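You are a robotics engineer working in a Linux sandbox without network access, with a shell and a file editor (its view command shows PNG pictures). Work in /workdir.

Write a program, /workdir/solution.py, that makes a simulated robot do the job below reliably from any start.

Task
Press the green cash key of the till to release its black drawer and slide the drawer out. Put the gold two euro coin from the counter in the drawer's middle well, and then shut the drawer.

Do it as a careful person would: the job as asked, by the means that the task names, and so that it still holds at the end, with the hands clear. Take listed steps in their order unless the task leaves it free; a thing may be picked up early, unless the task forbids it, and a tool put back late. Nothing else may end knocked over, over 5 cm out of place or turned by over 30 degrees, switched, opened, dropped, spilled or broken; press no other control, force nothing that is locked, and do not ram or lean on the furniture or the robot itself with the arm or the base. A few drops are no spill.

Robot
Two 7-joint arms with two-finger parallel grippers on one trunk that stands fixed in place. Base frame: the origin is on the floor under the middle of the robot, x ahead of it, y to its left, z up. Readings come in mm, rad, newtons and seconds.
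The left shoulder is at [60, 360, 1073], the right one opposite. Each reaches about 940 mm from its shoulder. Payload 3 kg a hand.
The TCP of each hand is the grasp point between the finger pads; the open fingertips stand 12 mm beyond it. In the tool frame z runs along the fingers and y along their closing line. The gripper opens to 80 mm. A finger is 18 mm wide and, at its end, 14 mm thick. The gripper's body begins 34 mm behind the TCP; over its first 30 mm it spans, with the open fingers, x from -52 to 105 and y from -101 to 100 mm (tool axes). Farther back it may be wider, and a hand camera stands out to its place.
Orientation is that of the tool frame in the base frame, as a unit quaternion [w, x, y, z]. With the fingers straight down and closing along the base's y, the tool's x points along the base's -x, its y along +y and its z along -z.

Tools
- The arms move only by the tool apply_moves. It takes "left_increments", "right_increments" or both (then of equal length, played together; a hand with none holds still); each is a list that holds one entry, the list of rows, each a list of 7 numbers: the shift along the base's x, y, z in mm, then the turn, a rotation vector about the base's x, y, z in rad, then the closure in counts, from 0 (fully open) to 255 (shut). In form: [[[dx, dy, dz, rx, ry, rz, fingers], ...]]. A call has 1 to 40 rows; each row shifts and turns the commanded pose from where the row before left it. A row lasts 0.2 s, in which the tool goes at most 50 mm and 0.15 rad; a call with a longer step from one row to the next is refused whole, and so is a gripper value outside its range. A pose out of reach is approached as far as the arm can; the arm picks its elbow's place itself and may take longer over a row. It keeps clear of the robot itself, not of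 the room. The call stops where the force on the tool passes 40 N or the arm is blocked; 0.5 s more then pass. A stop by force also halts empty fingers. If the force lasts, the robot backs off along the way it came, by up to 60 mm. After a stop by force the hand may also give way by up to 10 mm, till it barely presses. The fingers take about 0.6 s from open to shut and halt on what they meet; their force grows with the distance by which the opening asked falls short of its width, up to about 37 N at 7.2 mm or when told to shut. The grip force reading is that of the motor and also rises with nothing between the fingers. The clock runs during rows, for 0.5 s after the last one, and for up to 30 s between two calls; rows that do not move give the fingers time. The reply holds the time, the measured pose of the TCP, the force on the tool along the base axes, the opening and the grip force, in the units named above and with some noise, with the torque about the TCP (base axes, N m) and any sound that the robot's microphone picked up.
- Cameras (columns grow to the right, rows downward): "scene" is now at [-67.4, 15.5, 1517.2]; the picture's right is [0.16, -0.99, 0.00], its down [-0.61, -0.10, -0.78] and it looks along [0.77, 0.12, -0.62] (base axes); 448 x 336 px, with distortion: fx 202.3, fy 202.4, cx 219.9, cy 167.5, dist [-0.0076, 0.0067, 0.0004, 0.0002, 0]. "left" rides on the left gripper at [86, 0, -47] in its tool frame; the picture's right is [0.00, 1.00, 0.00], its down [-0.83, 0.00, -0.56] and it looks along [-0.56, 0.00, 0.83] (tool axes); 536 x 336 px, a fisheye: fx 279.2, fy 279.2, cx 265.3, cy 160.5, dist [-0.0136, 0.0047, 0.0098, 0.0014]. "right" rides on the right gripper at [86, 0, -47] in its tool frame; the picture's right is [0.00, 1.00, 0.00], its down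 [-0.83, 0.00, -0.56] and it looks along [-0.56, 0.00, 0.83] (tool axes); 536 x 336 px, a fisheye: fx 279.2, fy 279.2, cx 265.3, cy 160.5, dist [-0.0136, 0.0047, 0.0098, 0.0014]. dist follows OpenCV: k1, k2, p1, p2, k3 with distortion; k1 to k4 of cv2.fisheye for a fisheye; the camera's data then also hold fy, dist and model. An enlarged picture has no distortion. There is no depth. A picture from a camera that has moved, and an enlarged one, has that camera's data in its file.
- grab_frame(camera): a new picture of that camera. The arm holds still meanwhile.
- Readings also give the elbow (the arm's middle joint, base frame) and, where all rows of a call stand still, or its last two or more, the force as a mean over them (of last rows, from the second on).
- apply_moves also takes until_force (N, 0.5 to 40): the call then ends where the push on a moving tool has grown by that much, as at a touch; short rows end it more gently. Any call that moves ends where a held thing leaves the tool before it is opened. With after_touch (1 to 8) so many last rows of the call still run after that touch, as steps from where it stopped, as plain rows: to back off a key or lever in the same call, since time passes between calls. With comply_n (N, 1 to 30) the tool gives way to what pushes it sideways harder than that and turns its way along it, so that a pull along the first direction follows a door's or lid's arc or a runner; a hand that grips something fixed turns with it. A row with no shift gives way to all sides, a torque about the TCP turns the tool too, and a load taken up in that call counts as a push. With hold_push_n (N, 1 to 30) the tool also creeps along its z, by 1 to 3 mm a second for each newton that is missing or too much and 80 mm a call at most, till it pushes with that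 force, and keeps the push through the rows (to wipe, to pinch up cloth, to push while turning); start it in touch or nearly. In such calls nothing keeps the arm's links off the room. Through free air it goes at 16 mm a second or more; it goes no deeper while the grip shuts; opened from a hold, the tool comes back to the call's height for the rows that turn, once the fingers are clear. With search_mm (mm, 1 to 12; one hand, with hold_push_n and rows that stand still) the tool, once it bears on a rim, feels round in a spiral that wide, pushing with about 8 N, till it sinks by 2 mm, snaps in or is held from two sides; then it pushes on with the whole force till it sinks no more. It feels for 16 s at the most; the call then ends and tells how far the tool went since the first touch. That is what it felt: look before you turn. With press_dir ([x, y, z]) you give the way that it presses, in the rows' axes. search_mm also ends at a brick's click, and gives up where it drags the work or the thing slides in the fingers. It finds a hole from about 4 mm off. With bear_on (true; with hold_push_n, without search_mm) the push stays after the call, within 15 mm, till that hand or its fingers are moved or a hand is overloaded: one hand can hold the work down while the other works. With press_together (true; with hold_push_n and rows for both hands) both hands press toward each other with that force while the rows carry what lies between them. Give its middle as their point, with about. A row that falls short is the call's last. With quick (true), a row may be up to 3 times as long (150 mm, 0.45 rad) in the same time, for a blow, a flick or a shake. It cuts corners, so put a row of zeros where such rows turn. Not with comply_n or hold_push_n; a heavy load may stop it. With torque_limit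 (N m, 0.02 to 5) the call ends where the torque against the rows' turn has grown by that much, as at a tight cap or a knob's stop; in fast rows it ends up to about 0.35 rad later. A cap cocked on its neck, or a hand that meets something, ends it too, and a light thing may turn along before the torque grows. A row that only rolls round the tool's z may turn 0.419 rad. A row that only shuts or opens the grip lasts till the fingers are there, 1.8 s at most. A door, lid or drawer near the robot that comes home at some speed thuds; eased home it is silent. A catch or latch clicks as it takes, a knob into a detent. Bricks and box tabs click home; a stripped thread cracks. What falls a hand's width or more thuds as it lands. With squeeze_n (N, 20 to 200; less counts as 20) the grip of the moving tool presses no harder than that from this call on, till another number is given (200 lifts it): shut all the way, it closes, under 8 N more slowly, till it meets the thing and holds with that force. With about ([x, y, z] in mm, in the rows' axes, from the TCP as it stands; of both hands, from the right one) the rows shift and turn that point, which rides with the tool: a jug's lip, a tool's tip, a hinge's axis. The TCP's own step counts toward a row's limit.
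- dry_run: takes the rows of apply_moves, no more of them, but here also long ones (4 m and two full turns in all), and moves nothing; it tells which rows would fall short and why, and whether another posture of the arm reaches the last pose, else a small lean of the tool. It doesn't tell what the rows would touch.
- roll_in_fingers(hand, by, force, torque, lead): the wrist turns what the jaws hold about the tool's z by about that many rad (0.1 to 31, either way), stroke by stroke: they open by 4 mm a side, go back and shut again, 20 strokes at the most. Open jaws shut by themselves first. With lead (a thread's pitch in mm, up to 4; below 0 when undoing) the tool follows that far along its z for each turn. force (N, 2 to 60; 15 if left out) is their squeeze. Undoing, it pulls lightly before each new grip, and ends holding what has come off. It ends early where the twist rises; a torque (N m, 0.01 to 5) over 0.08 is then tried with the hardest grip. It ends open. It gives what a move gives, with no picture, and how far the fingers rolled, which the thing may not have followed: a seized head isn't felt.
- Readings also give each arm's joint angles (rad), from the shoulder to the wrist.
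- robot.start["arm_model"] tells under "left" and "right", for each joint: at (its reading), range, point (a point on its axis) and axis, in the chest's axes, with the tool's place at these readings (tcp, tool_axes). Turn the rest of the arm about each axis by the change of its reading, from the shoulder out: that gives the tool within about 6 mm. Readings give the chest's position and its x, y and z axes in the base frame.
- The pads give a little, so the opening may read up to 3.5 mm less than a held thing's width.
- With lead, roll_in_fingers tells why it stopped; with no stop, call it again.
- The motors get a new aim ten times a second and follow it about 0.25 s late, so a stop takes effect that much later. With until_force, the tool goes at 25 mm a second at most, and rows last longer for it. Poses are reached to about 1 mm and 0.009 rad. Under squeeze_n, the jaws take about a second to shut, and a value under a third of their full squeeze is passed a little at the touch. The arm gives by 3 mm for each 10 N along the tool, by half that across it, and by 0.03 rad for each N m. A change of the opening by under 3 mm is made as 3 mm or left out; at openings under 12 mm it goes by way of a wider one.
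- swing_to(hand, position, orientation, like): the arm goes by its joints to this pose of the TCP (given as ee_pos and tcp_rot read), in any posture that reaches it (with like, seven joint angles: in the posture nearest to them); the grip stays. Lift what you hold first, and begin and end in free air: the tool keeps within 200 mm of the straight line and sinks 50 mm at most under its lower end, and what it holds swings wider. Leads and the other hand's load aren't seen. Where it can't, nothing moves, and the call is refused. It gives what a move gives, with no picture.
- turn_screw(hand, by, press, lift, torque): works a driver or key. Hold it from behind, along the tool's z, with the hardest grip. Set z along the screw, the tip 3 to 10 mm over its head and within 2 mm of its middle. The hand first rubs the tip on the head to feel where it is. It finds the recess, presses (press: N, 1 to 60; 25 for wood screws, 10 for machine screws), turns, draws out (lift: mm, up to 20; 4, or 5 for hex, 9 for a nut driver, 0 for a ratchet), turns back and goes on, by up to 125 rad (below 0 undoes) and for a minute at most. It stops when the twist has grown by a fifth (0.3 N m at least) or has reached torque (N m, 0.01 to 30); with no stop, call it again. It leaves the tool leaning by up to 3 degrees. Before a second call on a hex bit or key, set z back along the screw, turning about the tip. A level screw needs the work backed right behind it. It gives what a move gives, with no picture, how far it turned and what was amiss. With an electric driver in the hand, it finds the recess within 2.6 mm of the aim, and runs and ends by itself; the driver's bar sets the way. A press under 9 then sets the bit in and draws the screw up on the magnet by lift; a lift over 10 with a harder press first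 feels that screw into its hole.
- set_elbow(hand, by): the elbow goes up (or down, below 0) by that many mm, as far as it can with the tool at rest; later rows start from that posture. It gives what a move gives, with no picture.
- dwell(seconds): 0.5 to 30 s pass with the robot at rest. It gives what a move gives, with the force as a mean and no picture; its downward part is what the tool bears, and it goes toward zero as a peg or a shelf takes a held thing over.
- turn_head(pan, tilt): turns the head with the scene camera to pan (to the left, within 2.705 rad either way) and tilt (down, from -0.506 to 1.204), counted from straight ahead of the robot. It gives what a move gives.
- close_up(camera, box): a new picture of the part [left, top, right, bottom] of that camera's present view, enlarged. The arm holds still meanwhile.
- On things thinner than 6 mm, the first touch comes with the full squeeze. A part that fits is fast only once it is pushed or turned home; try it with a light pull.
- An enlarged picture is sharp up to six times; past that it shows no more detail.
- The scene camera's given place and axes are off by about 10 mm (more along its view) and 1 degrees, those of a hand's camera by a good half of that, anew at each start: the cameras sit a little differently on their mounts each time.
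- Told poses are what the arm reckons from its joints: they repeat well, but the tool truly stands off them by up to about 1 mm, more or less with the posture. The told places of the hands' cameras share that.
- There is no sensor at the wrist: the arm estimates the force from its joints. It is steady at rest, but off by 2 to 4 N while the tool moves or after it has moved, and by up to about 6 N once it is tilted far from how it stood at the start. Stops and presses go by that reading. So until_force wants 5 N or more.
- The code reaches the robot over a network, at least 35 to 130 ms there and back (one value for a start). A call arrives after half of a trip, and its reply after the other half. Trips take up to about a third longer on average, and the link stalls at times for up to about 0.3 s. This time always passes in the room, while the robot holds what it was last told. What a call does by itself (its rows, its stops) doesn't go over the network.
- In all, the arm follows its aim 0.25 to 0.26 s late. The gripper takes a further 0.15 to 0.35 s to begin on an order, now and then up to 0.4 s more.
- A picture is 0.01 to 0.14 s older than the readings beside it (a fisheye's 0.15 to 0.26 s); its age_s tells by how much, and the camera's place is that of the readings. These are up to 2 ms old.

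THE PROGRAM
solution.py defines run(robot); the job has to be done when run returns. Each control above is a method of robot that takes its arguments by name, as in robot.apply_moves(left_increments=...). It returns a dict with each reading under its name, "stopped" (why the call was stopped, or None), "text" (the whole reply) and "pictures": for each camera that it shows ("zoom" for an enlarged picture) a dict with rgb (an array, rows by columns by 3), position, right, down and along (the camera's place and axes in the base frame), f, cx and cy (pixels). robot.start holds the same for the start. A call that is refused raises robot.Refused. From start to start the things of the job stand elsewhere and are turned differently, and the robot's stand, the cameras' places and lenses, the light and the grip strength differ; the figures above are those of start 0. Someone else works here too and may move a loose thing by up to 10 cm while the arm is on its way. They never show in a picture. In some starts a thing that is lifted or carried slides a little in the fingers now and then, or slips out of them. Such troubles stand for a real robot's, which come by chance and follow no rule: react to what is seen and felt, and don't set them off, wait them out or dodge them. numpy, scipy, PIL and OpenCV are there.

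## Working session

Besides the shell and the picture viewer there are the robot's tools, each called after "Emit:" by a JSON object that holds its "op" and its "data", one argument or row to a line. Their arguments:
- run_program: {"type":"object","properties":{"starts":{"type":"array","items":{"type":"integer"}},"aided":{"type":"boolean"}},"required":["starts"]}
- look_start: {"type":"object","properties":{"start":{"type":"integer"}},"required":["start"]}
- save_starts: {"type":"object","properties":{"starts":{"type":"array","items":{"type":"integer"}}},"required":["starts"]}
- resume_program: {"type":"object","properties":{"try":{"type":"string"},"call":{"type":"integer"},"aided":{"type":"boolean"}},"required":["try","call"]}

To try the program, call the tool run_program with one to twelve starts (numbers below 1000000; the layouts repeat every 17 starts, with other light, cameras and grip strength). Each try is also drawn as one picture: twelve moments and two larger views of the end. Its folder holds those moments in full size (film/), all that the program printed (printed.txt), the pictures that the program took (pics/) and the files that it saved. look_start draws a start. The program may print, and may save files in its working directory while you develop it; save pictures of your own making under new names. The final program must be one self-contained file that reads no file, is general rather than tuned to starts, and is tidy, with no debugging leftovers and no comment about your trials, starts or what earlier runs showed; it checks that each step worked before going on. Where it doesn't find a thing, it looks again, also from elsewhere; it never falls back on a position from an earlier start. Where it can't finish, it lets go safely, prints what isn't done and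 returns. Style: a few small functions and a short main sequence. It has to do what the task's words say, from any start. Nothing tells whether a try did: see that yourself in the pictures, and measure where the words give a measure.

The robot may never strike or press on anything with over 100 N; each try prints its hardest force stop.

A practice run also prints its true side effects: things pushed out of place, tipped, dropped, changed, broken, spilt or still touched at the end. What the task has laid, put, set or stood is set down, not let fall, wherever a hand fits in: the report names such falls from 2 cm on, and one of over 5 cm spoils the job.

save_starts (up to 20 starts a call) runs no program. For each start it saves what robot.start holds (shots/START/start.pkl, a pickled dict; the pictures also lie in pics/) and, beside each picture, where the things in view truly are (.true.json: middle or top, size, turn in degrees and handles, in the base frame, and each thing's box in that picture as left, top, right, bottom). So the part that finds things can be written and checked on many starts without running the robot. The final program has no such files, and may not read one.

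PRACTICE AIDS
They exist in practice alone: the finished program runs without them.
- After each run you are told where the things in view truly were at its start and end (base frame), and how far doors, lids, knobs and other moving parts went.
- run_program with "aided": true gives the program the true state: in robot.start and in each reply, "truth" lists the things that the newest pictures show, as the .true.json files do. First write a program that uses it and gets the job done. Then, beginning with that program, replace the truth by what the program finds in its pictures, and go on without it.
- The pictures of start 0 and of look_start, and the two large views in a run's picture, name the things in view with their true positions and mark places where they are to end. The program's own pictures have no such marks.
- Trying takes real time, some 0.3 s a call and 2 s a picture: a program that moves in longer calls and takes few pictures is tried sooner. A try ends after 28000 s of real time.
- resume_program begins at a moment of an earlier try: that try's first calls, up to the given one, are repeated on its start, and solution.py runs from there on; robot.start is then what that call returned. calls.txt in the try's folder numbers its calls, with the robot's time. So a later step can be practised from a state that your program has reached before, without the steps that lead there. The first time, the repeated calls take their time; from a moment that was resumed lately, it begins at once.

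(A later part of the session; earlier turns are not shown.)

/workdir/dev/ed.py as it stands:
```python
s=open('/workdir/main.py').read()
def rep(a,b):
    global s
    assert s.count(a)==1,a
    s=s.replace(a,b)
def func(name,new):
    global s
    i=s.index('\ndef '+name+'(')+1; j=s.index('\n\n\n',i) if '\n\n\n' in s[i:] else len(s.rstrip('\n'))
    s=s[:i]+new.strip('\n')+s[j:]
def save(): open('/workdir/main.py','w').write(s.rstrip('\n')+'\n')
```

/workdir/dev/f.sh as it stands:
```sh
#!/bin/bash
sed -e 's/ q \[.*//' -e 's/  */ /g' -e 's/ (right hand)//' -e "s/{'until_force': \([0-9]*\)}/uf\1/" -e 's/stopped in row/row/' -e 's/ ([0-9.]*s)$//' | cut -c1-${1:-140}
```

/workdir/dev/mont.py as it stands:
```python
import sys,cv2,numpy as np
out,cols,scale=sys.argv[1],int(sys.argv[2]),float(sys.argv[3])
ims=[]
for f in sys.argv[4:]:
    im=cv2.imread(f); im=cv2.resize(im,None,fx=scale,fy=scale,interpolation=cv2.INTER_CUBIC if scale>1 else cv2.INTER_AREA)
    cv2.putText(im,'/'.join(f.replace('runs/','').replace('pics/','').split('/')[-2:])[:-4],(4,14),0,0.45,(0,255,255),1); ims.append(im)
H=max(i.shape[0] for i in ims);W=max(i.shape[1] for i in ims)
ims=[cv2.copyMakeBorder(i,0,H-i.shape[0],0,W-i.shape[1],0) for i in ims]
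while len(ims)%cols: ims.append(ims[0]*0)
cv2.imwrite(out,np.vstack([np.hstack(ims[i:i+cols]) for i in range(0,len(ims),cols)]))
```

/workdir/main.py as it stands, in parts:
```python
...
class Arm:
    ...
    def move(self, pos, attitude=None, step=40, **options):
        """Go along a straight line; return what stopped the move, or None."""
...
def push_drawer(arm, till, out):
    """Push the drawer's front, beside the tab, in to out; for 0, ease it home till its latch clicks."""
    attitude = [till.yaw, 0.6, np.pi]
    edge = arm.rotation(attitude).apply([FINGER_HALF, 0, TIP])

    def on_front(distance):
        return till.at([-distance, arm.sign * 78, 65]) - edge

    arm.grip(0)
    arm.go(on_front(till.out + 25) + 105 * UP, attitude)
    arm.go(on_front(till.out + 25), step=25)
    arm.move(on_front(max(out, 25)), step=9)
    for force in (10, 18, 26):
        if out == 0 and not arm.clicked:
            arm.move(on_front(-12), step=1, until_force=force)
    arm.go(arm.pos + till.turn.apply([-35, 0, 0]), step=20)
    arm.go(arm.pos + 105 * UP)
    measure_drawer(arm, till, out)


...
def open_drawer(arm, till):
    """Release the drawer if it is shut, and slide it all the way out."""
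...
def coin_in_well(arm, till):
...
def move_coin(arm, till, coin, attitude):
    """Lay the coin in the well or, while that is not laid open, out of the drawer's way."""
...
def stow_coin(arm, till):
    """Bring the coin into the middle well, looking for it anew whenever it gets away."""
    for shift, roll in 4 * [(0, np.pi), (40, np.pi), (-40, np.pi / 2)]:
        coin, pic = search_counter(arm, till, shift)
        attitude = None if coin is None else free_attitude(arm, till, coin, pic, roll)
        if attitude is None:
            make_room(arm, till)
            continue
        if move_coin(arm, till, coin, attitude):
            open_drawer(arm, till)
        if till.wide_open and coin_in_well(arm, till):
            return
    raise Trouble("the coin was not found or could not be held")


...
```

Emit:
{"op": "run_program", "data": {
  "starts": [6014,6021]
}}

```text
start 6014: the program ran to its end; ended at 143 s after 92 calls; force stops 0; side effects: none; picture: runs/046_start6014/film.png
truly, at the start (base frame, mm): cash key middle [825.0, -115.0, 994.0], slid to -0.0 (shut 0.0, open 4.0); cash drawer middle [855.0, -1.0, 884.0], slid to 0.0 (shut 0.0, open 220.0); two euro coin middle [313.0, 17.0, 851.0], turned -94.0 degrees; screw cap middle [579.0, 450.0, 1010.0], turned -94.0 degrees; drum tap middle [905.0, 311.0, 1160.0], turned to 0.0 degrees (shut 0.0, open 90.0); card reader five key middle [503.0, 239.0, 881.0], slid to -0.0 (shut 0.0, open 2.0); card reader middle [544.0, 242.0, 876.0], turned -86.0 degrees; card reader enter key middle [472.0, 220.0, 875.0], slid to -0.0 (shut 0.0, open 2.0); card reader cancel key middle [469.0, 253.0, 875.0], slid to -0.0 (shut 0.0, open 2.0); screw cap middle [605.0, 538.0, 1010.0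], turned -94.0 degrees; till power switch middle [854.0, 90.0, 992.0], turned to -8.0 degrees (shut 8.0, open -8.0); empty refill bottle middle [579.0, 450.0, 932.0], turned -94.0 degrees
truly, at the end (base frame, mm): cash key middle [825.0, -115.0, 994.0], slid to -0.0 (shut 0.0, open 4.0); cash drawer middle [855.0, -1.0, 884.0], slid to -0.0 (shut 0.0, open 220.0); two euro coin middle [814.0, 3.0, 865.0], turned -96.0 degrees; double zero key middle [830.0, -35.0, 994.0], slid to -0.0 (shut 0.0, open 4.0); zero key middle [833.0, 1.0, 994.0], slid to -0.0 (shut 0.0, open 4.0); two key middle [870.0, -38.0, 994.0], slid to -0.0 (shut 0.0, open 4.0); one key middle [873.0, -2.0, 994.0], slid to -0.0 (shut 0.0, open 4.0); three key middle [868.0, -74.0, 994.0], slid to -0.0 (shut 0.0, open 4.0); till power switch middle [854.0, 90.0, 992.0], turned to -8.0 degrees (shut 8.0, open -8.0); card key middle [864.0, -118.0, 994.0], slid to -0.0 (shut 0.0, open 4.0); five key middle [910.0, -41.0, 994.0], slid to -0.0 (shut 0.0, open 4.0); four key middle [912.0, -5.0, 994.0], slid to -0.0 (shut 0.0, open 4.0); six key middle [907.0, -76.0, 994.0], slid to -0.0 (shut 0.0, open 4.0); plus key middle [904.0, -120.0, 994.0], slid to -0.0 (shut 0.0, open 4.0); screw cap middle [579.0, 450.0, 1010.0], turned -94.0 degrees; eight key middle [950.0, -43.0, 994.0], slid to -0.0 (shut 0.0, open 4.0)
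truly, parts that move: cash key slides from 0 (shut) to 4 (open) mm: -0 at the start, -0 to 3.7 on the way, -0 at the end; cash drawer slides from 0 (shut) to 220 (open) mm: 0 at the start, 0 to 214.5 on the way, -0 at the end; drum tap turns from 0 (shut) to 90 (open) degrees: 0 at the start, 0 to 0 on the way, 0 at the end; card reader five key slides from 0 (shut) to 2 (open) mm: -0 at the start, -0 to -0 on the way, -0 at the end; card reader enter key slides from 0 (shut) to 2 (open) mm: -0 at the start, -0 to -0 on the way, -0 at the end; card reader cancel key slides from 0 (shut) to 2 (open) mm: -0 at the start, -0 to -0 on the way, -0 at the end; till power switch turns from 8 (shut) to -8 (open) degrees: -8 at the start, -8 to -8 on the way, -8 at the end; card key slides from 0 (shut) to 4 (open) mm: -0 at the start, -0 to -0 on the way, -0 at the end
Done: the coin lies in the middle well and the drawer is shut.

start 6021: the program ran to its end; ended at 140 s after 92 calls; force stops 0; side effects: none; picture: runs/046_start6021/film.png
truly, at the start (base frame, mm): cash key middle [894.0, -65.0, 994.0], slid to -0.0 (shut 0.0, open 4.0); cash drawer middle [911.0, 52.0, 884.0], slid to 0.0 (shut 0.0, open 220.0); two euro coin middle [370.0, 5.0, 851.0], turned -87.0 degrees; screw cap middle [583.0, 466.0, 1010.0], turned -87.0 degrees; card reader five key middle [533.0, 248.0, 881.0], slid to -0.0 (shut 0.0, open 2.0); drum tap middle [923.0, 367.0, 1160.0], turned to 0.0 degrees (shut 0.0, open 90.0); card reader enter key middle [504.0, 226.0, 875.0], slid to -0.0 (shut 0.0, open 2.0); card reader cancel key middle [498.0, 258.0, 875.0], slid to -0.0 (shut 0.0, open 2.0); card reader middle [573.0, 256.0, 876.0], turned -79.0 degrees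; dip dish middle [468.0, -40.0, 865.0], turned -87.0 degrees
truly, at the end (base frame, mm): cash key middle [894.0, -65.0, 994.0], slid to -0.0 (shut 0.0, open 4.0); cash drawer middle [911.0, 52.0, 884.0], slid to -0.0 (shut 0.0, open 220.0); two euro coin middle [877.0, 48.0, 865.0], turned -97.0 degrees; double zero key middle [891.0, 15.0, 994.0], slid to -0.0 (shut 0.0, open 4.0); zero key middle [889.0, 51.0, 994.0], slid to -0.0 (shut 0.0, open 4.0); two key middle [931.0, 17.0, 994.0], slid to -0.0 (shut 0.0, open 4.0); one key middle [929.0, 53.0, 994.0], slid to -0.0 (shut 0.0, open 4.0); three key middle [932.0, -19.0, 994.0], slid to -0.0 (shut 0.0, open 4.0); till power switch middle [900.0, 141.0, 992.0], turned to -8.0 degrees (shut 8.0, open -8.0); card key middle [934.0, -63.0, 994.0], slid to -0.0 (shut 0.0, open 4.0); five key middle [971.0, 19.0, 994.0], slid to -0.0 (shut 0.0, open 4.0); four key middle [969.0, 55.0, 994.0], slid to -0.0 (shut 0.0, open 4.0); six key middle [972.0, -17.0, 994.0], slid to -0.0 (shut 0.0, open 4.0); plus key middle [974.0, -61.0, 994.0], slid to -0.0 (shut 0.0, open 4.0); screw cap middle [583.0, 466.0, 1010.0], turned -87.0 degrees; eight key middle [1010.0, 21.0, 994.0], slid to -0.0 (shut 0.0, open 4.0)
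truly, parts that move: cash key slides from 0 (shut) to 4 (open) mm: -0 at the start, -0 to 3.7 on the way, -0 at the end; cash drawer slides from 0 (shut) to 220 (open) mm: 0 at the start, 0 to 214.6 on the way, -0 at the end; card reader five key slides from 0 (shut) to 2 (open) mm: -0 at the start, -0 to -0 on the way, -0 at the end; drum tap turns from 0 (shut) to 90 (open) degrees: 0 at the start, 0 to 0 on the way, 0 at the end; card reader enter key slides from 0 (shut) to 2 (open) mm: -0 at the start, -0 to -0 on the way, -0 at the end; card reader cancel key slides from 0 (shut) to 2 (open) mm: -0 at the start, -0 to -0 on the way, -0 at the end; double zero key slides from 0 (shut) to 4 (open) mm: -0 at the start, -0 to -0 on the way, -0 at the end; card key slides from 0 (shut) to 4 (open) mm: -0 at the start, -0 to -0 on the way, -0 at the end
Done: the coin lies in the middle well and the drawer is shut.
```

```bash
cd /workdir && for s in 6014 6021; do echo == $s; sed -n '/> pick_coin/,/> coin_in_well/p' runs/046_start$s/log.txt | dev/f.sh 150; done; paste <(cut -d' ' -f1,2 runs/045_start6014/calls.txt | head -58) <(cut -d' ' -f2,4 runs/046_start6014/calls.txt | head -58) | awk '{printf "%s:%.1f/%.1f ", $1, $2-a, $3-b; a=$2; b=$3}'; cd runs/045_start6014/pics; python /workdir/dev/mont.py /tmp/m.png 3 0.8 075_right.png 079_right.png 082_right.png 087_right.png 090_right.png 094_right.png 100_right.png 103_right.png 107_right.png
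```

```text
== 6014
> pick_coin
 84.8 r n=1 [-430.3 0.6 219.9] w 42.1 F [-2.7, 2.8, -1.5] G 0.1 M [-0.2 -0.3 -0.1]
 86.4 r n=4 [-421.3 -23.1 190.7] w 42.1 F [-3.0, 0.7, -0.3] G 0.0 M [ 0.1 -0.3 0. ]
> coin_below
 90.4 r n=17 [-420.9 -23.4 110.8] w 42.1 F [-4.7, 0.7, -1.2] uf10 G 0.0 M [-0. -0.3 0.1]
 91.2 r n=1 [-420.9 -23.3 111. ] w 42.1 F [-4.8, 0.8, -1.2] G 0.0 M [-0. -0.4 0.1]
 best disc 0.59 d04
= find_coin [310.9, 16.4, 850.3]
= coin_below [310.9, 16.4, 850.3]
> coin_below
 95.0 r n=15 [-423.7 -24. 40.1] w 42.1 F [-1.8, -2.4, 1.1] uf10 G 0.0 M [ 0.3 -0.2 0.1]
 95.8 r n=1 [-423.7 -23.9 40.2] w 42.1 F [-1.7, -2.4, 1.1] G 0.0 M [ 0.3 -0.1 0.1]
 best disc 0.5 d05
= find_coin [310.9, 16.4, 850.3]
= coin_below [310.9, 16.4, 850.3]
 97.6 r n=5 [-423.6 -23.8 19.7] w 42.1 F [-2.1, 1.0, 0.4] uf10 G 0.0 M [ 0. -0.2 0.1]
 99.5 r n=8 [-423.7 -23.4 12.1] w 42.1 F [-2.0, -0.6, -0.2] uf6 row 6: touch G 0.1 M [ 0.1 -0.1 0.1]
 100.7 r n=1 [-423.8 -23.3 12.1] w 29.2 F [-2.2, -0.6, -0.3] G 0.0 M [ 0.1 -0.2 0.1]
 101.5 r n=1 [-423.7 -23.2 12.1] w 29.2 F [-2.9, -0.2, 2.4] G 0.0 M [-0. -0.2 0. ]
 102.7 r n=1 [-423.7 -23.9 12.1] w 24.1 F [-2.2, 1.5, 3.0] G 30.8 M [-0.1 -0.2 0.1]
 104.4 r n=5 [-423. -24.1 48.6] w 24.1 F [-2.1, -1.8, -1.5] G 31.3 M [ 0.3 -0.1 0. ]
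> carry_over_front
 105.2 r n=1 [-423.8 0.3 48.9] w 24.1 F [-2.6, -2.0, -2.2] G 30.6 M [ 0.3 -0.3 0.1]
 106.6 r n=4 [-347.3 0.1 49.7] w 24.1 F [-3.2, 1.4, -2.3] G 31.0 M [-0.1 -0.3 0.1]
 108.7 r n=7 [-143. -0.2 70.8] w 24.1 F [-2.5, 1.1, -1.5] G 30.4 M [ 0. -0.3 0.1]
> lay_coin
 109.5 r n=1 [-143.1 -0.2 64.1] w 24.1 F [-1.2, -0.3, -0.6] G 31.1 M [ 0.1 -0.1 0. ]
 111.5 r n=7 [-143.3 0. 33.6] w 24.1 F [-1.8, -0.9, -0.7] uf10 G 31.3 M [ 0.2 -0. 0.1]
 113.6 r n=8 [-143.5 -0. 26.2] w 23.8 F [-1.4, -0.8, 0.2] uf6 row 8: touch G 30.9 M [ 0.2 -0.1 0.1]
 114.9 r n=1 [-143.5 -0. 26.2] w 35.6 F [-1.2, -1.0, -0.3] G 0.2 M [ 0.2 -0.1 0.1]
 116.7 r n=6 [-143.2 -0.3 134.4] w 35.6 F [-1.5, 1.4, -1.4] G 0.0 M [-0.1 -0.1 0.1]
= move_coin True
> open_drawer
> coin_in_well
== 6021
> pick_coin
 84.3 r n=1 [-430.1 -0.1 219.3] w 42.3 F [1.2, -1.2, 0.5] G 0.1 M [0.3 0.1 0.1]
 85.8 r n=4 [-421.8 -15.3 190. ] w 42.3 F [1.1, 0.4, 0.7] G 0.0 M [-0. 0.1 0.1]
> coin_below
 89.5 r n=16 [-421.5 -14.9 109.9] w 42.3 F [0.3, 1.7, 0.4] uf10 G 0.0 M [-0.1 0. 0.1]
 90.3 r n=1 [-421.6 -14.9 110.2] w 42.3 F [-0.1, 1.6, 0.5] G 0.1 M [-0.1 0. 0.1]
 best disc 0.74 d04
= find_coin [369.9, 5.9, 850.2]
= coin_below [369.9, 5.9, 850.2]
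> coin_below
 94.0 r n=15 [-420.2 -16.6 39.3] w 42.3 F [0.8, -0.2, -0.6] uf10 G 0.0 M [0.1 0.1 0.1]
 94.7 r n=1 [-420.2 -16.8 39.4] w 42.3 F [1.0, -0.4, -0.4] G 0.1 M [0.1 0.2 0.1]
 best disc 0.68 d05
= find_coin [369.9, 3.9, 850.2]
= coin_below [369.9, 3.9, 850.2]
 96.2 r n=4 [-421.4 -17.9 20.3] w 42.3 F [-0.4, 0.8, 1.4] uf10 G 0.0 M [-0.1 -0.1 0. ]
 98.0 r n=9 [-421.6 -17.4 12.4] w 42.3 F [0.9, -0.3, 1.6] uf6 row 6: touch G 0.1 M [0.1 0. 0.1]
 99.2 r n=1 [-421.6 -17.4 12.4] w 29.4 F [0.6, -0.3, 1.3] G 0.1 M [0.1 0. 0.1]
 99.9 r n=1 [-421.5 -17.3 12.3] w 29.1 F [0.0, 1.1, 3.9] G 0.1 M [0. 0. 0.1]
 101.1 r n=1 [-421.2 -18.4 12.2] w 24.1 F [1.4, 0.1, 4.2] G 40.8 M [-0. 0.2 0.1]
 102.7 r n=5 [-420.8 -18.3 48.7] w 24.1 F [0.9, 1.8, 1.1] G 41.4 M [-0.1 0.2 0.1]
> carry_over_front
 103.4 r n=1 [-421. 0.8 49.4] w 24.1 F [0.7, 0.5, -0.2] G 40.7 M [0.1 0.2 0.1]
 104.6 r n=3 [-347.7 -0.4 49.9] w 24.1 F [1.5, 0.8, 0.4] G 40.8 M [-0. 0.1 0.1]
 106.7 r n=7 [-141.4 -0.5 70.3] w 24.1 F [0.5, -0.1, 1.0] G 41.6 M [ 0.2 -0. 0.1]
> lay_coin
 107.5 r n=1 [-142.4 0.2 63.8] w 24.1 F [0.5, 1.7, 1.5] G 40.7 M [-0.1 0.1 0.1]
 109.2 r n=6 [-141.9 0.1 33. ] w 24.1 F [-0.1, -0.8, 1.2] uf10 G 41.1 M [ 0.1 -0.1 0.1]
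 111.3 r n=8 [-141.2 0.4 26.4] w 24.1 F [0.4, 0.9, 1.6] uf6 row 7: touch G 41.5 M [0.1 0. 0.1]
 112.4 r n=1 [-141.2 0.4 26.4] w 36.1 F [0.3, 0.7, 1.3] G 0.2 M [0.1 0. 0. ]
 114.2 r n=6 [-141.6 0.1 133.5] w 36.1 F [0.6, 0.7, 0.7] G 0.0 M [0. 0.1 0. ]
= move_coin True
> open_drawer
> coin_in_well
1:1.2/1.2 2:0.2/0.2 3:1.9/1.9 4:1.8/1.8 5:0.8/0.8 6:0.1/0.1 7:3.5/3.5 8:0.8/0.8 9:0.2/0.2 10:2.7/2.7 11:0.8/0.8 12:0.1/0.1 13:1.5/1.7 14:0.9/0.8 15:0.1/0.1 16:1.5/1.5 17:1.6/1.8 18:2.1/2.0 19:2.7/2.9 20:1.8/1.8 21:0.8/0.8 22:2.0/2.0 23:1.2/1.2 24:3.1/3.1 25:1.1/1.2 26:3.1/3.2 27:1.7/2.0 28:1.1/1.3 29:1.5/0.9 30:1.5/1.4 31:1.6/1.6 32:2.6/2.5 33:1.0/1.0 34:1.3/1.6 35:5.6/5.6 36:1.3/1.2 37:2.6/2.6 38:2.6/2.6 39:1.3/1.3 40:1.0/1.0 41:1.4/1.2 42:2.4/2.4 43:0.9/0.9 44:0.1/0.1 45:1.6/1.4 46:1.2/1.2 47:1.6/1.5 48:3.8/3.8 49:1.4/1.2 50:1.2/1.3 51:0.9/0.8 52:0.1/0.1 53:1.8/1.7 54:0.8/0.8 55:0.1/0.1 56:1.3/1.5 57:1.4/1.6 58:3.9/4.0 
```

View /tmp/m.png

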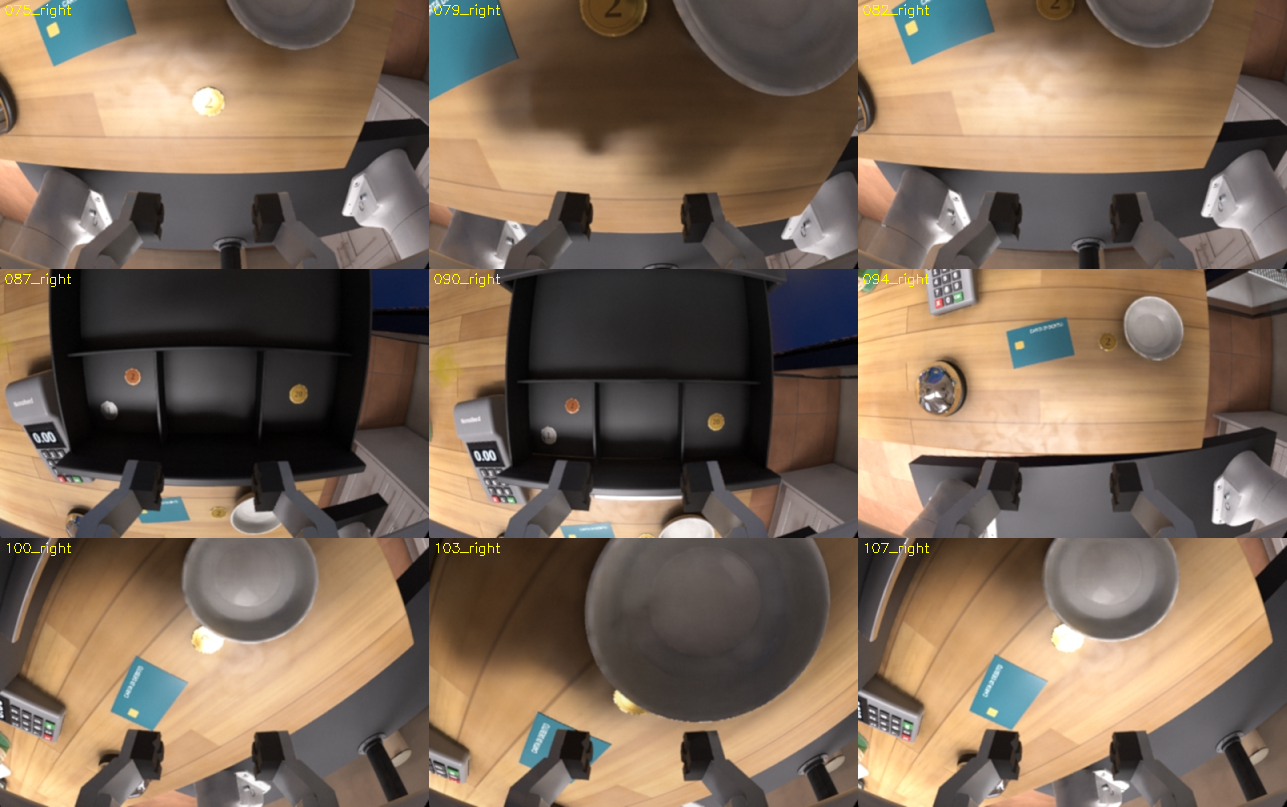

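```bash
cd /workdir && cat > solution.py <<'E'
def run(robot):
    r = robot.start
    print(r["time"], r["stopped"], r["right_ee_pos"], r["right_force"], r["right_gripper_width"])
E
```

```text
(no output)
```

Emit:
{"op": "resume_program", "data": {
  "try": "045_start6014",
  "call": 92
}}

```text
start 6014: the program ran to its end; ended at 137 s after 0 calls; force stops 0; side effects: coin is still touched; picture: runs/047_start6014/film.png
truly, at the start (base frame, mm): cash key middle [825.0, -115.0, 994.0], slid to -0.0 (shut 0.0, open 4.0); cash drawer middle [855.0, -1.0, 884.0], slid to 0.0 (shut 0.0, open 220.0); two euro coin middle [313.0, 17.0, 851.0], turned -94.0 degrees; screw cap middle [579.0, 450.0, 1010.0], turned -94.0 degrees; drum tap middle [905.0, 311.0, 1160.0], turned to 0.0 degrees (shut 0.0, open 90.0); card reader five key middle [503.0, 239.0, 881.0], slid to -0.0 (shut 0.0, open 2.0); card reader middle [544.0, 242.0, 876.0], turned -86.0 degrees; card reader enter key middle [472.0, 220.0, 875.0], slid to -0.0 (shut 0.0, open 2.0); card reader cancel key middle [469.0, 253.0, 875.0], slid to -0.0 (shut 0.0, open 2.0); screw cap middle [605.0, 538.0, 1010.0], turned -94.0 degrees; till power switch middle [854.0, 90.0, 992.0], turned to -8.0 degrees (shut 8.0, open -8.0); empty refill bottle middle [579.0, 450.0, 932.0], turned -94.0 degrees
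truly, at the end (base frame, mm): cash key middle [825.0, -115.0, 994.0], slid to -0.0 (shut 0.0, open 4.0); cash drawer middle [640.0, 14.0, 884.0], slid to 215.1 (shut 0.0, open 220.0); two euro coin middle [389.0, 20.0, 851.0], turned -94.0 degrees; middle coin well top [584.0, 18.0, 864.0], turned -94.0 degrees; dip dish middle [404.0, -39.0, 865.0], turned -94.0 degrees; bank card middle [394.0, 112.0, 850.0], turned -82.0 degrees; card reader enter key middle [472.0, 220.0, 875.0], slid to -0.0 (shut 0.0, open 2.0); card reader cancel key middle [469.0, 253.0, 875.0], slid to -0.0 (shut 0.0, open 2.0); card reader five key middle [503.0, 239.0, 881.0], slid to -0.0 (shut 0.0, open 2.0); desk bell middle [345.0, 266.0, 881.0], turned -94.0 degrees; card reader middle [544.0, 242.0, 876.0], turned -86.0 degrees; screw cap middle [579.0, 450.0, 1010.0], turned -94.0 degrees; screw cap middle [605.0, 538.0, 1010.0], turned -94.0 degrees; second base unit door middle [276.0, 156.0, 484.0], turned to 0.0 degrees (shut 0.0, open 108.0); empty refill bottle middle [579.0, 450.0, 932.0], turned -94.0 degrees
truly, parts that move: cash key slides from 0 (shut) to 4 (open) mm: -0 at the start, -0 to 3.7 on the way, -0 at the end; cash drawer slides from 0 (shut) to 220 (open) mm: 0 at the start, 0 to 215.1 on the way, 215.1 at the end; drum tap turns from 0 (shut) to 90 (open) degrees: 0 at the start, 0 to 0 on the way, 0 at the end; card reader five key slides from 0 (shut) to 2 (open) mm: -0 at the start, -0 to -0 on the way, -0 at the end; card reader enter key slides from 0 (shut) to 2 (open) mm: -0 at the start, -0 to -0 on the way, -0 at the end; card reader cancel key slides from 0 (shut) to 2 (open) mm: -0 at the start, -0 to -0 on the way, -0 at the end; till power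 switch turns from 8 (shut) to -8 (open) degrees: -8 at the start, -8 to -8 on the way, -8 at the end; card key slides from 0 (shut) to 4 (open) mm: -0 at the start, -0 to -0 on the way, -0 at the end
137.0 None [387.6, 22.0, 862.4] [-2.0, -0.8, 0.8] 24.5
```

Emit:
{"op": "resume_program", "data": {
  "try": "045_start6014",
  "call": 91
}}

```text
start 6014: the program ran to its end; ended at 136 s after 0 calls; force stops 0; side effects: none; picture: runs/048_start6014/film.png
truly, at the start (base frame, mm): cash key middle [825.0, -115.0, 994.0], slid to -0.0 (shut 0.0, open 4.0); cash drawer middle [855.0, -1.0, 884.0], slid to 0.0 (shut 0.0, open 220.0); two euro coin middle [313.0, 17.0, 851.0], turned -94.0 degrees; screw cap middle [579.0, 450.0, 1010.0], turned -94.0 degrees; drum tap middle [905.0, 311.0, 1160.0], turned to 0.0 degrees (shut 0.0, open 90.0); card reader five key middle [503.0, 239.0, 881.0], slid to -0.0 (shut 0.0, open 2.0); card reader middle [544.0, 242.0, 876.0], turned -86.0 degrees; card reader enter key middle [472.0, 220.0, 875.0], slid to -0.0 (shut 0.0, open 2.0); card reader cancel key middle [469.0, 253.0, 875.0], slid to -0.0 (shut 0.0, open 2.0); screw cap middle [605.0, 538.0, 1010.0], turned -94.0 degrees; till power switch middle [854.0, 90.0, 992.0], turned to -8.0 degrees (shut 8.0, open -8.0); empty refill bottle middle [579.0, 450.0, 932.0], turned -94.0 degrees
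truly, at the end (base frame, mm): cash key middle [825.0, -115.0, 994.0], slid to -0.0 (shut 0.0, open 4.0); cash drawer middle [640.0, 14.0, 884.0], slid to 215.1 (shut 0.0, open 220.0); two euro coin middle [390.0, 20.0, 851.0], turned -94.0 degrees; middle coin well top [584.0, 18.0, 864.0], turned -94.0 degrees; dip dish middle [404.0, -39.0, 865.0], turned -94.0 degrees; bank card middle [394.0, 112.0, 850.0], turned -82.0 degrees; card reader enter key middle [472.0, 220.0, 875.0], slid to -0.0 (shut 0.0, open 2.0); card reader cancel key middle [469.0, 253.0, 875.0], slid to -0.0 (shut 0.0, open 2.0); card reader five key middle [503.0, 239.0, 881.0], slid to -0.0 (shut 0.0, open 2.0); desk bell middle [345.0, 266.0, 881.0], turned -94.0 degrees; card reader middle [544.0, 242.0, 876.0], turned -86.0 degrees; screw cap middle [579.0, 450.0, 1010.0], turned -94.0 degrees; screw cap middle [605.0, 538.0, 1010.0], turned -94.0 degrees; second base unit door middle [276.0, 156.0, 484.0], turned to 0.0 degrees (shut 0.0, open 108.0); empty refill bottle middle [579.0, 450.0, 932.0], turned -94.0 degrees
truly, parts that move: cash key slides from 0 (shut) to 4 (open) mm: -0 at the start, -0 to 3.7 on the way, -0 at the end; cash drawer slides from 0 (shut) to 220 (open) mm: 0 at the start, 0 to 215.1 on the way, 215.1 at the end; drum tap turns from 0 (shut) to 90 (open) degrees: 0 at the start, 0 to 0 on the way, 0 at the end; card reader five key slides from 0 (shut) to 2 (open) mm: -0 at the start, -0 to -0 on the way, -0 at the end; card reader enter key slides from 0 (shut) to 2 (open) mm: -0 at the start, -0 to -0 on the way, -0 at the end; card reader cancel key slides from 0 (shut) to 2 (open) mm: -0 at the start, -0 to -0 on the way, -0 at the end; till power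 switch turns from 8 (shut) to -8 (open) degrees: -8 at the start, -8 to -8 on the way, -8 at the end; card key slides from 0 (shut) to 4 (open) mm: -0 at the start, -0 to -0 on the way, -0 at the end
135.8 None [387.4, 21.8, 862.5] [-2.9, -1.3, 0.9] 29.2
```

```bash
cd /workdir && grep -H -i -E "40 N|passed|exceed|overload" runs/0[34]*/log.txt | dev/f.sh 210 | tail -15; cat runs/045_start6014/printed.txt; tail -8 runs/045_start6014/calls.txt; tail -12 runs/046_start6014/calls.txt
```

```text
runs/038_start5011/log.txt: 126.5 r n=22 [-14.2 -78.6 69.8] w 0.0 F [-1.2, 1.6, 0.8] uf10 click row 18: the force on the tool passed its limit at 40 N (the readin G 0.1 M [-0.1 -0.1 -0.2]
runs/044_start6010/log.txt: 102.7 l n=1 [-422.1 -19.6 12.1] w 28.5 F [0.0, -0.1, 0.1] row 1 (left hand): the force on the tool passed its limit at 40 N (the readings G 0.1 M [ 0. -0. 0.1]
Looking again: the coin is no longer where it was seen.
Done: the coin lies in the middle well and the drawer is shut.
109 169.8 s apply_moves
110 170.9 s apply_moves
111 172.1 s apply_moves
112 173.4 s apply_moves
113 174.2 s apply_moves
114 174.3 s grab_frame
115 175.6 s apply_moves
116 176.8 s apply_moves
81 120.3 s apply_moves
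82 121.8 s apply_moves
83 123.5 s apply_moves
84 128.9 s apply_moves
85 135.4 s apply_moves
86 136.4 s apply_moves
87 137.8 s apply_moves
88 138.8 s apply_moves
89 139.6 s apply_moves
90 139.8 s grab_frame
91 141.3 s apply_moves
92 142.5 s apply_moves
```

Emit:
{"op": "resume_program", "data": {
  "try": "045_start6014",
  "call": 89
}}

```text
start 6014: the program ran to its end; ended at 134 s after 0 calls; force stops 0; side effects: none; picture: runs/049_start6014/film.png
truly, at the start (base frame, mm): cash key middle [825.0, -115.0, 994.0], slid to -0.0 (shut 0.0, open 4.0); cash drawer middle [855.0, -1.0, 884.0], slid to 0.0 (shut 0.0, open 220.0); two euro coin middle [313.0, 17.0, 851.0], turned -94.0 degrees; screw cap middle [579.0, 450.0, 1010.0], turned -94.0 degrees; drum tap middle [905.0, 311.0, 1160.0], turned to 0.0 degrees (shut 0.0, open 90.0); card reader five key middle [503.0, 239.0, 881.0], slid to -0.0 (shut 0.0, open 2.0); card reader middle [544.0, 242.0, 876.0], turned -86.0 degrees; card reader enter key middle [472.0, 220.0, 875.0], slid to -0.0 (shut 0.0, open 2.0); card reader cancel key middle [469.0, 253.0, 875.0], slid to -0.0 (shut 0.0, open 2.0); screw cap middle [605.0, 538.0, 1010.0], turned -94.0 degrees; till power switch middle [854.0, 90.0, 992.0], turned to -8.0 degrees (shut 8.0, open -8.0); empty refill bottle middle [579.0, 450.0, 932.0], turned -94.0 degrees
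truly, at the end (base frame, mm): cash key middle [825.0, -115.0, 994.0], slid to -0.0 (shut 0.0, open 4.0); cash drawer middle [640.0, 14.0, 884.0], slid to 215.1 (shut 0.0, open 220.0); two euro coin middle [390.0, 20.0, 851.0], turned -94.0 degrees; middle coin well top [584.0, 18.0, 864.0], turned -94.0 degrees; dip dish middle [404.0, -39.0, 865.0], turned -94.0 degrees; bank card middle [394.0, 112.0, 850.0], turned -82.0 degrees; card reader enter key middle [472.0, 220.0, 875.0], slid to -0.0 (shut 0.0, open 2.0); card reader cancel key middle [469.0, 253.0, 875.0], slid to -0.0 (shut 0.0, open 2.0); card reader five key middle [503.0, 239.0, 881.0], slid to -0.0 (shut 0.0, open 2.0); desk bell middle [345.0, 266.0, 881.0], turned -94.0 degrees; card reader middle [544.0, 242.0, 876.0], turned -86.0 degrees; screw cap middle [579.0, 450.0, 1010.0], turned -94.0 degrees; screw cap middle [605.0, 538.0, 1010.0], turned -94.0 degrees; second base unit door middle [276.0, 156.0, 484.0], turned to 0.0 degrees (shut 0.0, open 108.0); empty refill bottle middle [579.0, 450.0, 932.0], turned -94.0 degrees
truly, parts that move: cash key slides from 0 (shut) to 4 (open) mm: -0 at the start, -0 to 3.7 on the way, -0 at the end; cash drawer slides from 0 (shut) to 220 (open) mm: 0 at the start, 0 to 215.1 on the way, 215.1 at the end; drum tap turns from 0 (shut) to 90 (open) degrees: 0 at the start, 0 to 0 on the way, 0 at the end; card reader five key slides from 0 (shut) to 2 (open) mm: -0 at the start, -0 to -0 on the way, -0 at the end; card reader enter key slides from 0 (shut) to 2 (open) mm: -0 at the start, -0 to -0 on the way, -0 at the end; card reader cancel key slides from 0 (shut) to 2 (open) mm: -0 at the start, -0 to -0 on the way, -0 at the end; till power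 switch turns from 8 (shut) to -8 (open) degrees: -8 at the start, -8 to -8 on the way, -8 at the end; card key slides from 0 (shut) to 4 (open) mm: -0 at the start, -0 to -0 on the way, -0 at the end
133.7 stopped in row 7 (right hand): the force on the tool changed by as much as was asked; the commanded pose now lies on the row's line, as far along as the tool got [388.4, 21.7, 862.6] [-3.3, -1.7, -0.6] 42.1
```

Emit:
{"op": "resume_program", "data": {
  "try": "045_start6014",
  "call": 109
}}

```text
start 6014: the program ran to its end; ended at 170 s after 0 calls; force stops 1, the hardest at 40 N; side effects: none; picture: runs/050_start6014/film.png
truly, at the start (base frame, mm): cash key middle [825.0, -115.0, 994.0], slid to -0.0 (shut 0.0, open 4.0); cash drawer middle [855.0, -1.0, 884.0], slid to 0.0 (shut 0.0, open 220.0); two euro coin middle [313.0, 17.0, 851.0], turned -94.0 degrees; screw cap middle [579.0, 450.0, 1010.0], turned -94.0 degrees; drum tap middle [905.0, 311.0, 1160.0], turned to 0.0 degrees (shut 0.0, open 90.0); card reader five key middle [503.0, 239.0, 881.0], slid to -0.0 (shut 0.0, open 2.0); card reader middle [544.0, 242.0, 876.0], turned -86.0 degrees; card reader enter key middle [472.0, 220.0, 875.0], slid to -0.0 (shut 0.0, open 2.0); card reader cancel key middle [469.0, 253.0, 875.0], slid to -0.0 (shut 0.0, open 2.0); screw cap middle [605.0, 538.0, 1010.0], turned -94.0 degrees; till power switch middle [854.0, 90.0, 992.0], turned to -8.0 degrees (shut 8.0, open -8.0); empty refill bottle middle [579.0, 450.0, 932.0], turned -94.0 degrees
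truly, at the end (base frame, mm): cash key middle [825.0, -115.0, 994.0], slid to -0.0 (shut 0.0, open 4.0); cash drawer middle [855.0, -1.0, 884.0], slid to -0.0 (shut 0.0, open 220.0); two euro coin middle [816.0, 2.0, 865.0], turned -49.0 degrees; middle coin well top [799.0, 3.0, 864.0], turned -94.0 degrees; twenty cent coin middle [799.0, -97.0, 865.0], turned -94.0 degrees; double zero key middle [830.0, -35.0, 994.0], slid to -0.0 (shut 0.0, open 4.0); zero key middle [833.0, 1.0, 994.0], slid to -0.0 (shut 0.0, open 4.0); three key middle [868.0, -74.0, 994.0], slid to -0.0 (shut 0.0, open 4.0); card key middle [864.0, -118.0, 994.0], slid to -0.0 (shut 0.0, open 4.0); two key middle [870.0, -38.0, 994.0], slid to -0.0 (shut 0.0, open 4.0); one key middle [873.0, -2.0, 994.0], slid to -0.0 (shut 0.0, open 4.0); two cent coin middle [832.0, 86.0, 865.0], turned -94.0 degrees; six key middle [907.0, -76.0, 994.0], slid to -0.0 (shut 0.0, open 4.0); plus key middle [904.0, -120.0, 994.0], slid to -0.0 (shut 0.0, open 4.0); five key middle [910.0, -41.0, 994.0], slid to -0.0 (shut 0.0, open 4.0); four key middle [912.0, -5.0, 994.0], slid to -0.0 (shut 0.0, open 4.0)
truly, parts that move: cash key slides from 0 (shut) to 4 (open) mm: -0 at the start, -0 to -0 on the way, -0 at the end; cash drawer slides from 0 (shut) to 220 (open) mm: 0 at the start, 0 to 215.1 on the way, -0 at the end; drum tap turns from 0 (shut) to 90 (open) degrees: 0 at the start, 0 to 0 on the way, 0 at the end; card reader five key slides from 0 (shut) to 2 (open) mm: -0 at the start, -0 to -0 on the way, -0 at the end; card reader enter key slides from 0 (shut) to 2 (open) mm: -0 at the start, -0 to -0 on the way, -0 at the end; card reader cancel key slides from 0 (shut) to 2 (open) mm: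 -0 at the start, -0 to -0 on the way, -0 at the end; till power switch turns from 8 (shut) to -8 (open) degrees: -8 at the start, -8 to -8 on the way, -8 at the end; second base unit door turns from 0 (shut) to 108 (open) degrees: 0 at the start, 0 to 0 on the way, 0 at the end
169.8 stopped in row 28 (right hand): the force on the tool passed its limit at 40 N (the readings are from after the stop); the commanded pose is now the measured one [716.2, -68.4, 919.4] [-3.1, -0.7, -0.8] 0.0
```

```bash
cd /workdir && PYTHONPATH=dev python - <<'E'
from ed import *
rep("""    for force in (10, 18, 26):
        if out == 0 and not arm.clicked:
            arm.move(on_front(-12), step=1, until_force=force)
""","""    for distance, force in ((7, 10), (-12, 10), (-12, 18), (-12, 26)):
        if out == 0 and not arm.clicked:
            arm.move(on_front(distance), step=0.5, until_force=force)
""")
rep("""        if move_coin(arm, till, coin, attitude):
            open_drawer(arm, till)
        if till.wide_open and coin_in_well(arm, till):
            return
""","""        laid = move_coin(arm, till, coin, attitude)
        if laid:
            open_drawer(arm, till)
        if till.wide_open and coin_in_well(arm, till):
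            if not laid:
                print("The coin fell into the middle well instead of being set down.")
            return
""")
save()
E
cp main.py dev/main_v11.py; cp main.py solution.py; awk 'length>110{print FILENAME": "FNR}' solution.py; python -c "import solution"; diff dev/main_v10.py solution.py; md5sum solution.py
```

```text
435c435
<     for force in (10, 18, 26):
---
>     for distance, force in ((7, 10), (-12, 10), (-12, 18), (-12, 26)):
437c437
<             arm.move(on_front(-12), step=1, until_force=force)
---
>             arm.move(on_front(distance), step=0.5, until_force=force)
618c618,619
<         if move_coin(arm, till, coin, attitude):
---
>         laid = move_coin(arm, till, coin, attitude)
>         if laid:
620a622,623
>             if not laid:
>                 print("The coin fell into the middle well instead of being set down.")
0444b4a51638db686c2a95ff688c1abe  solution.py
```

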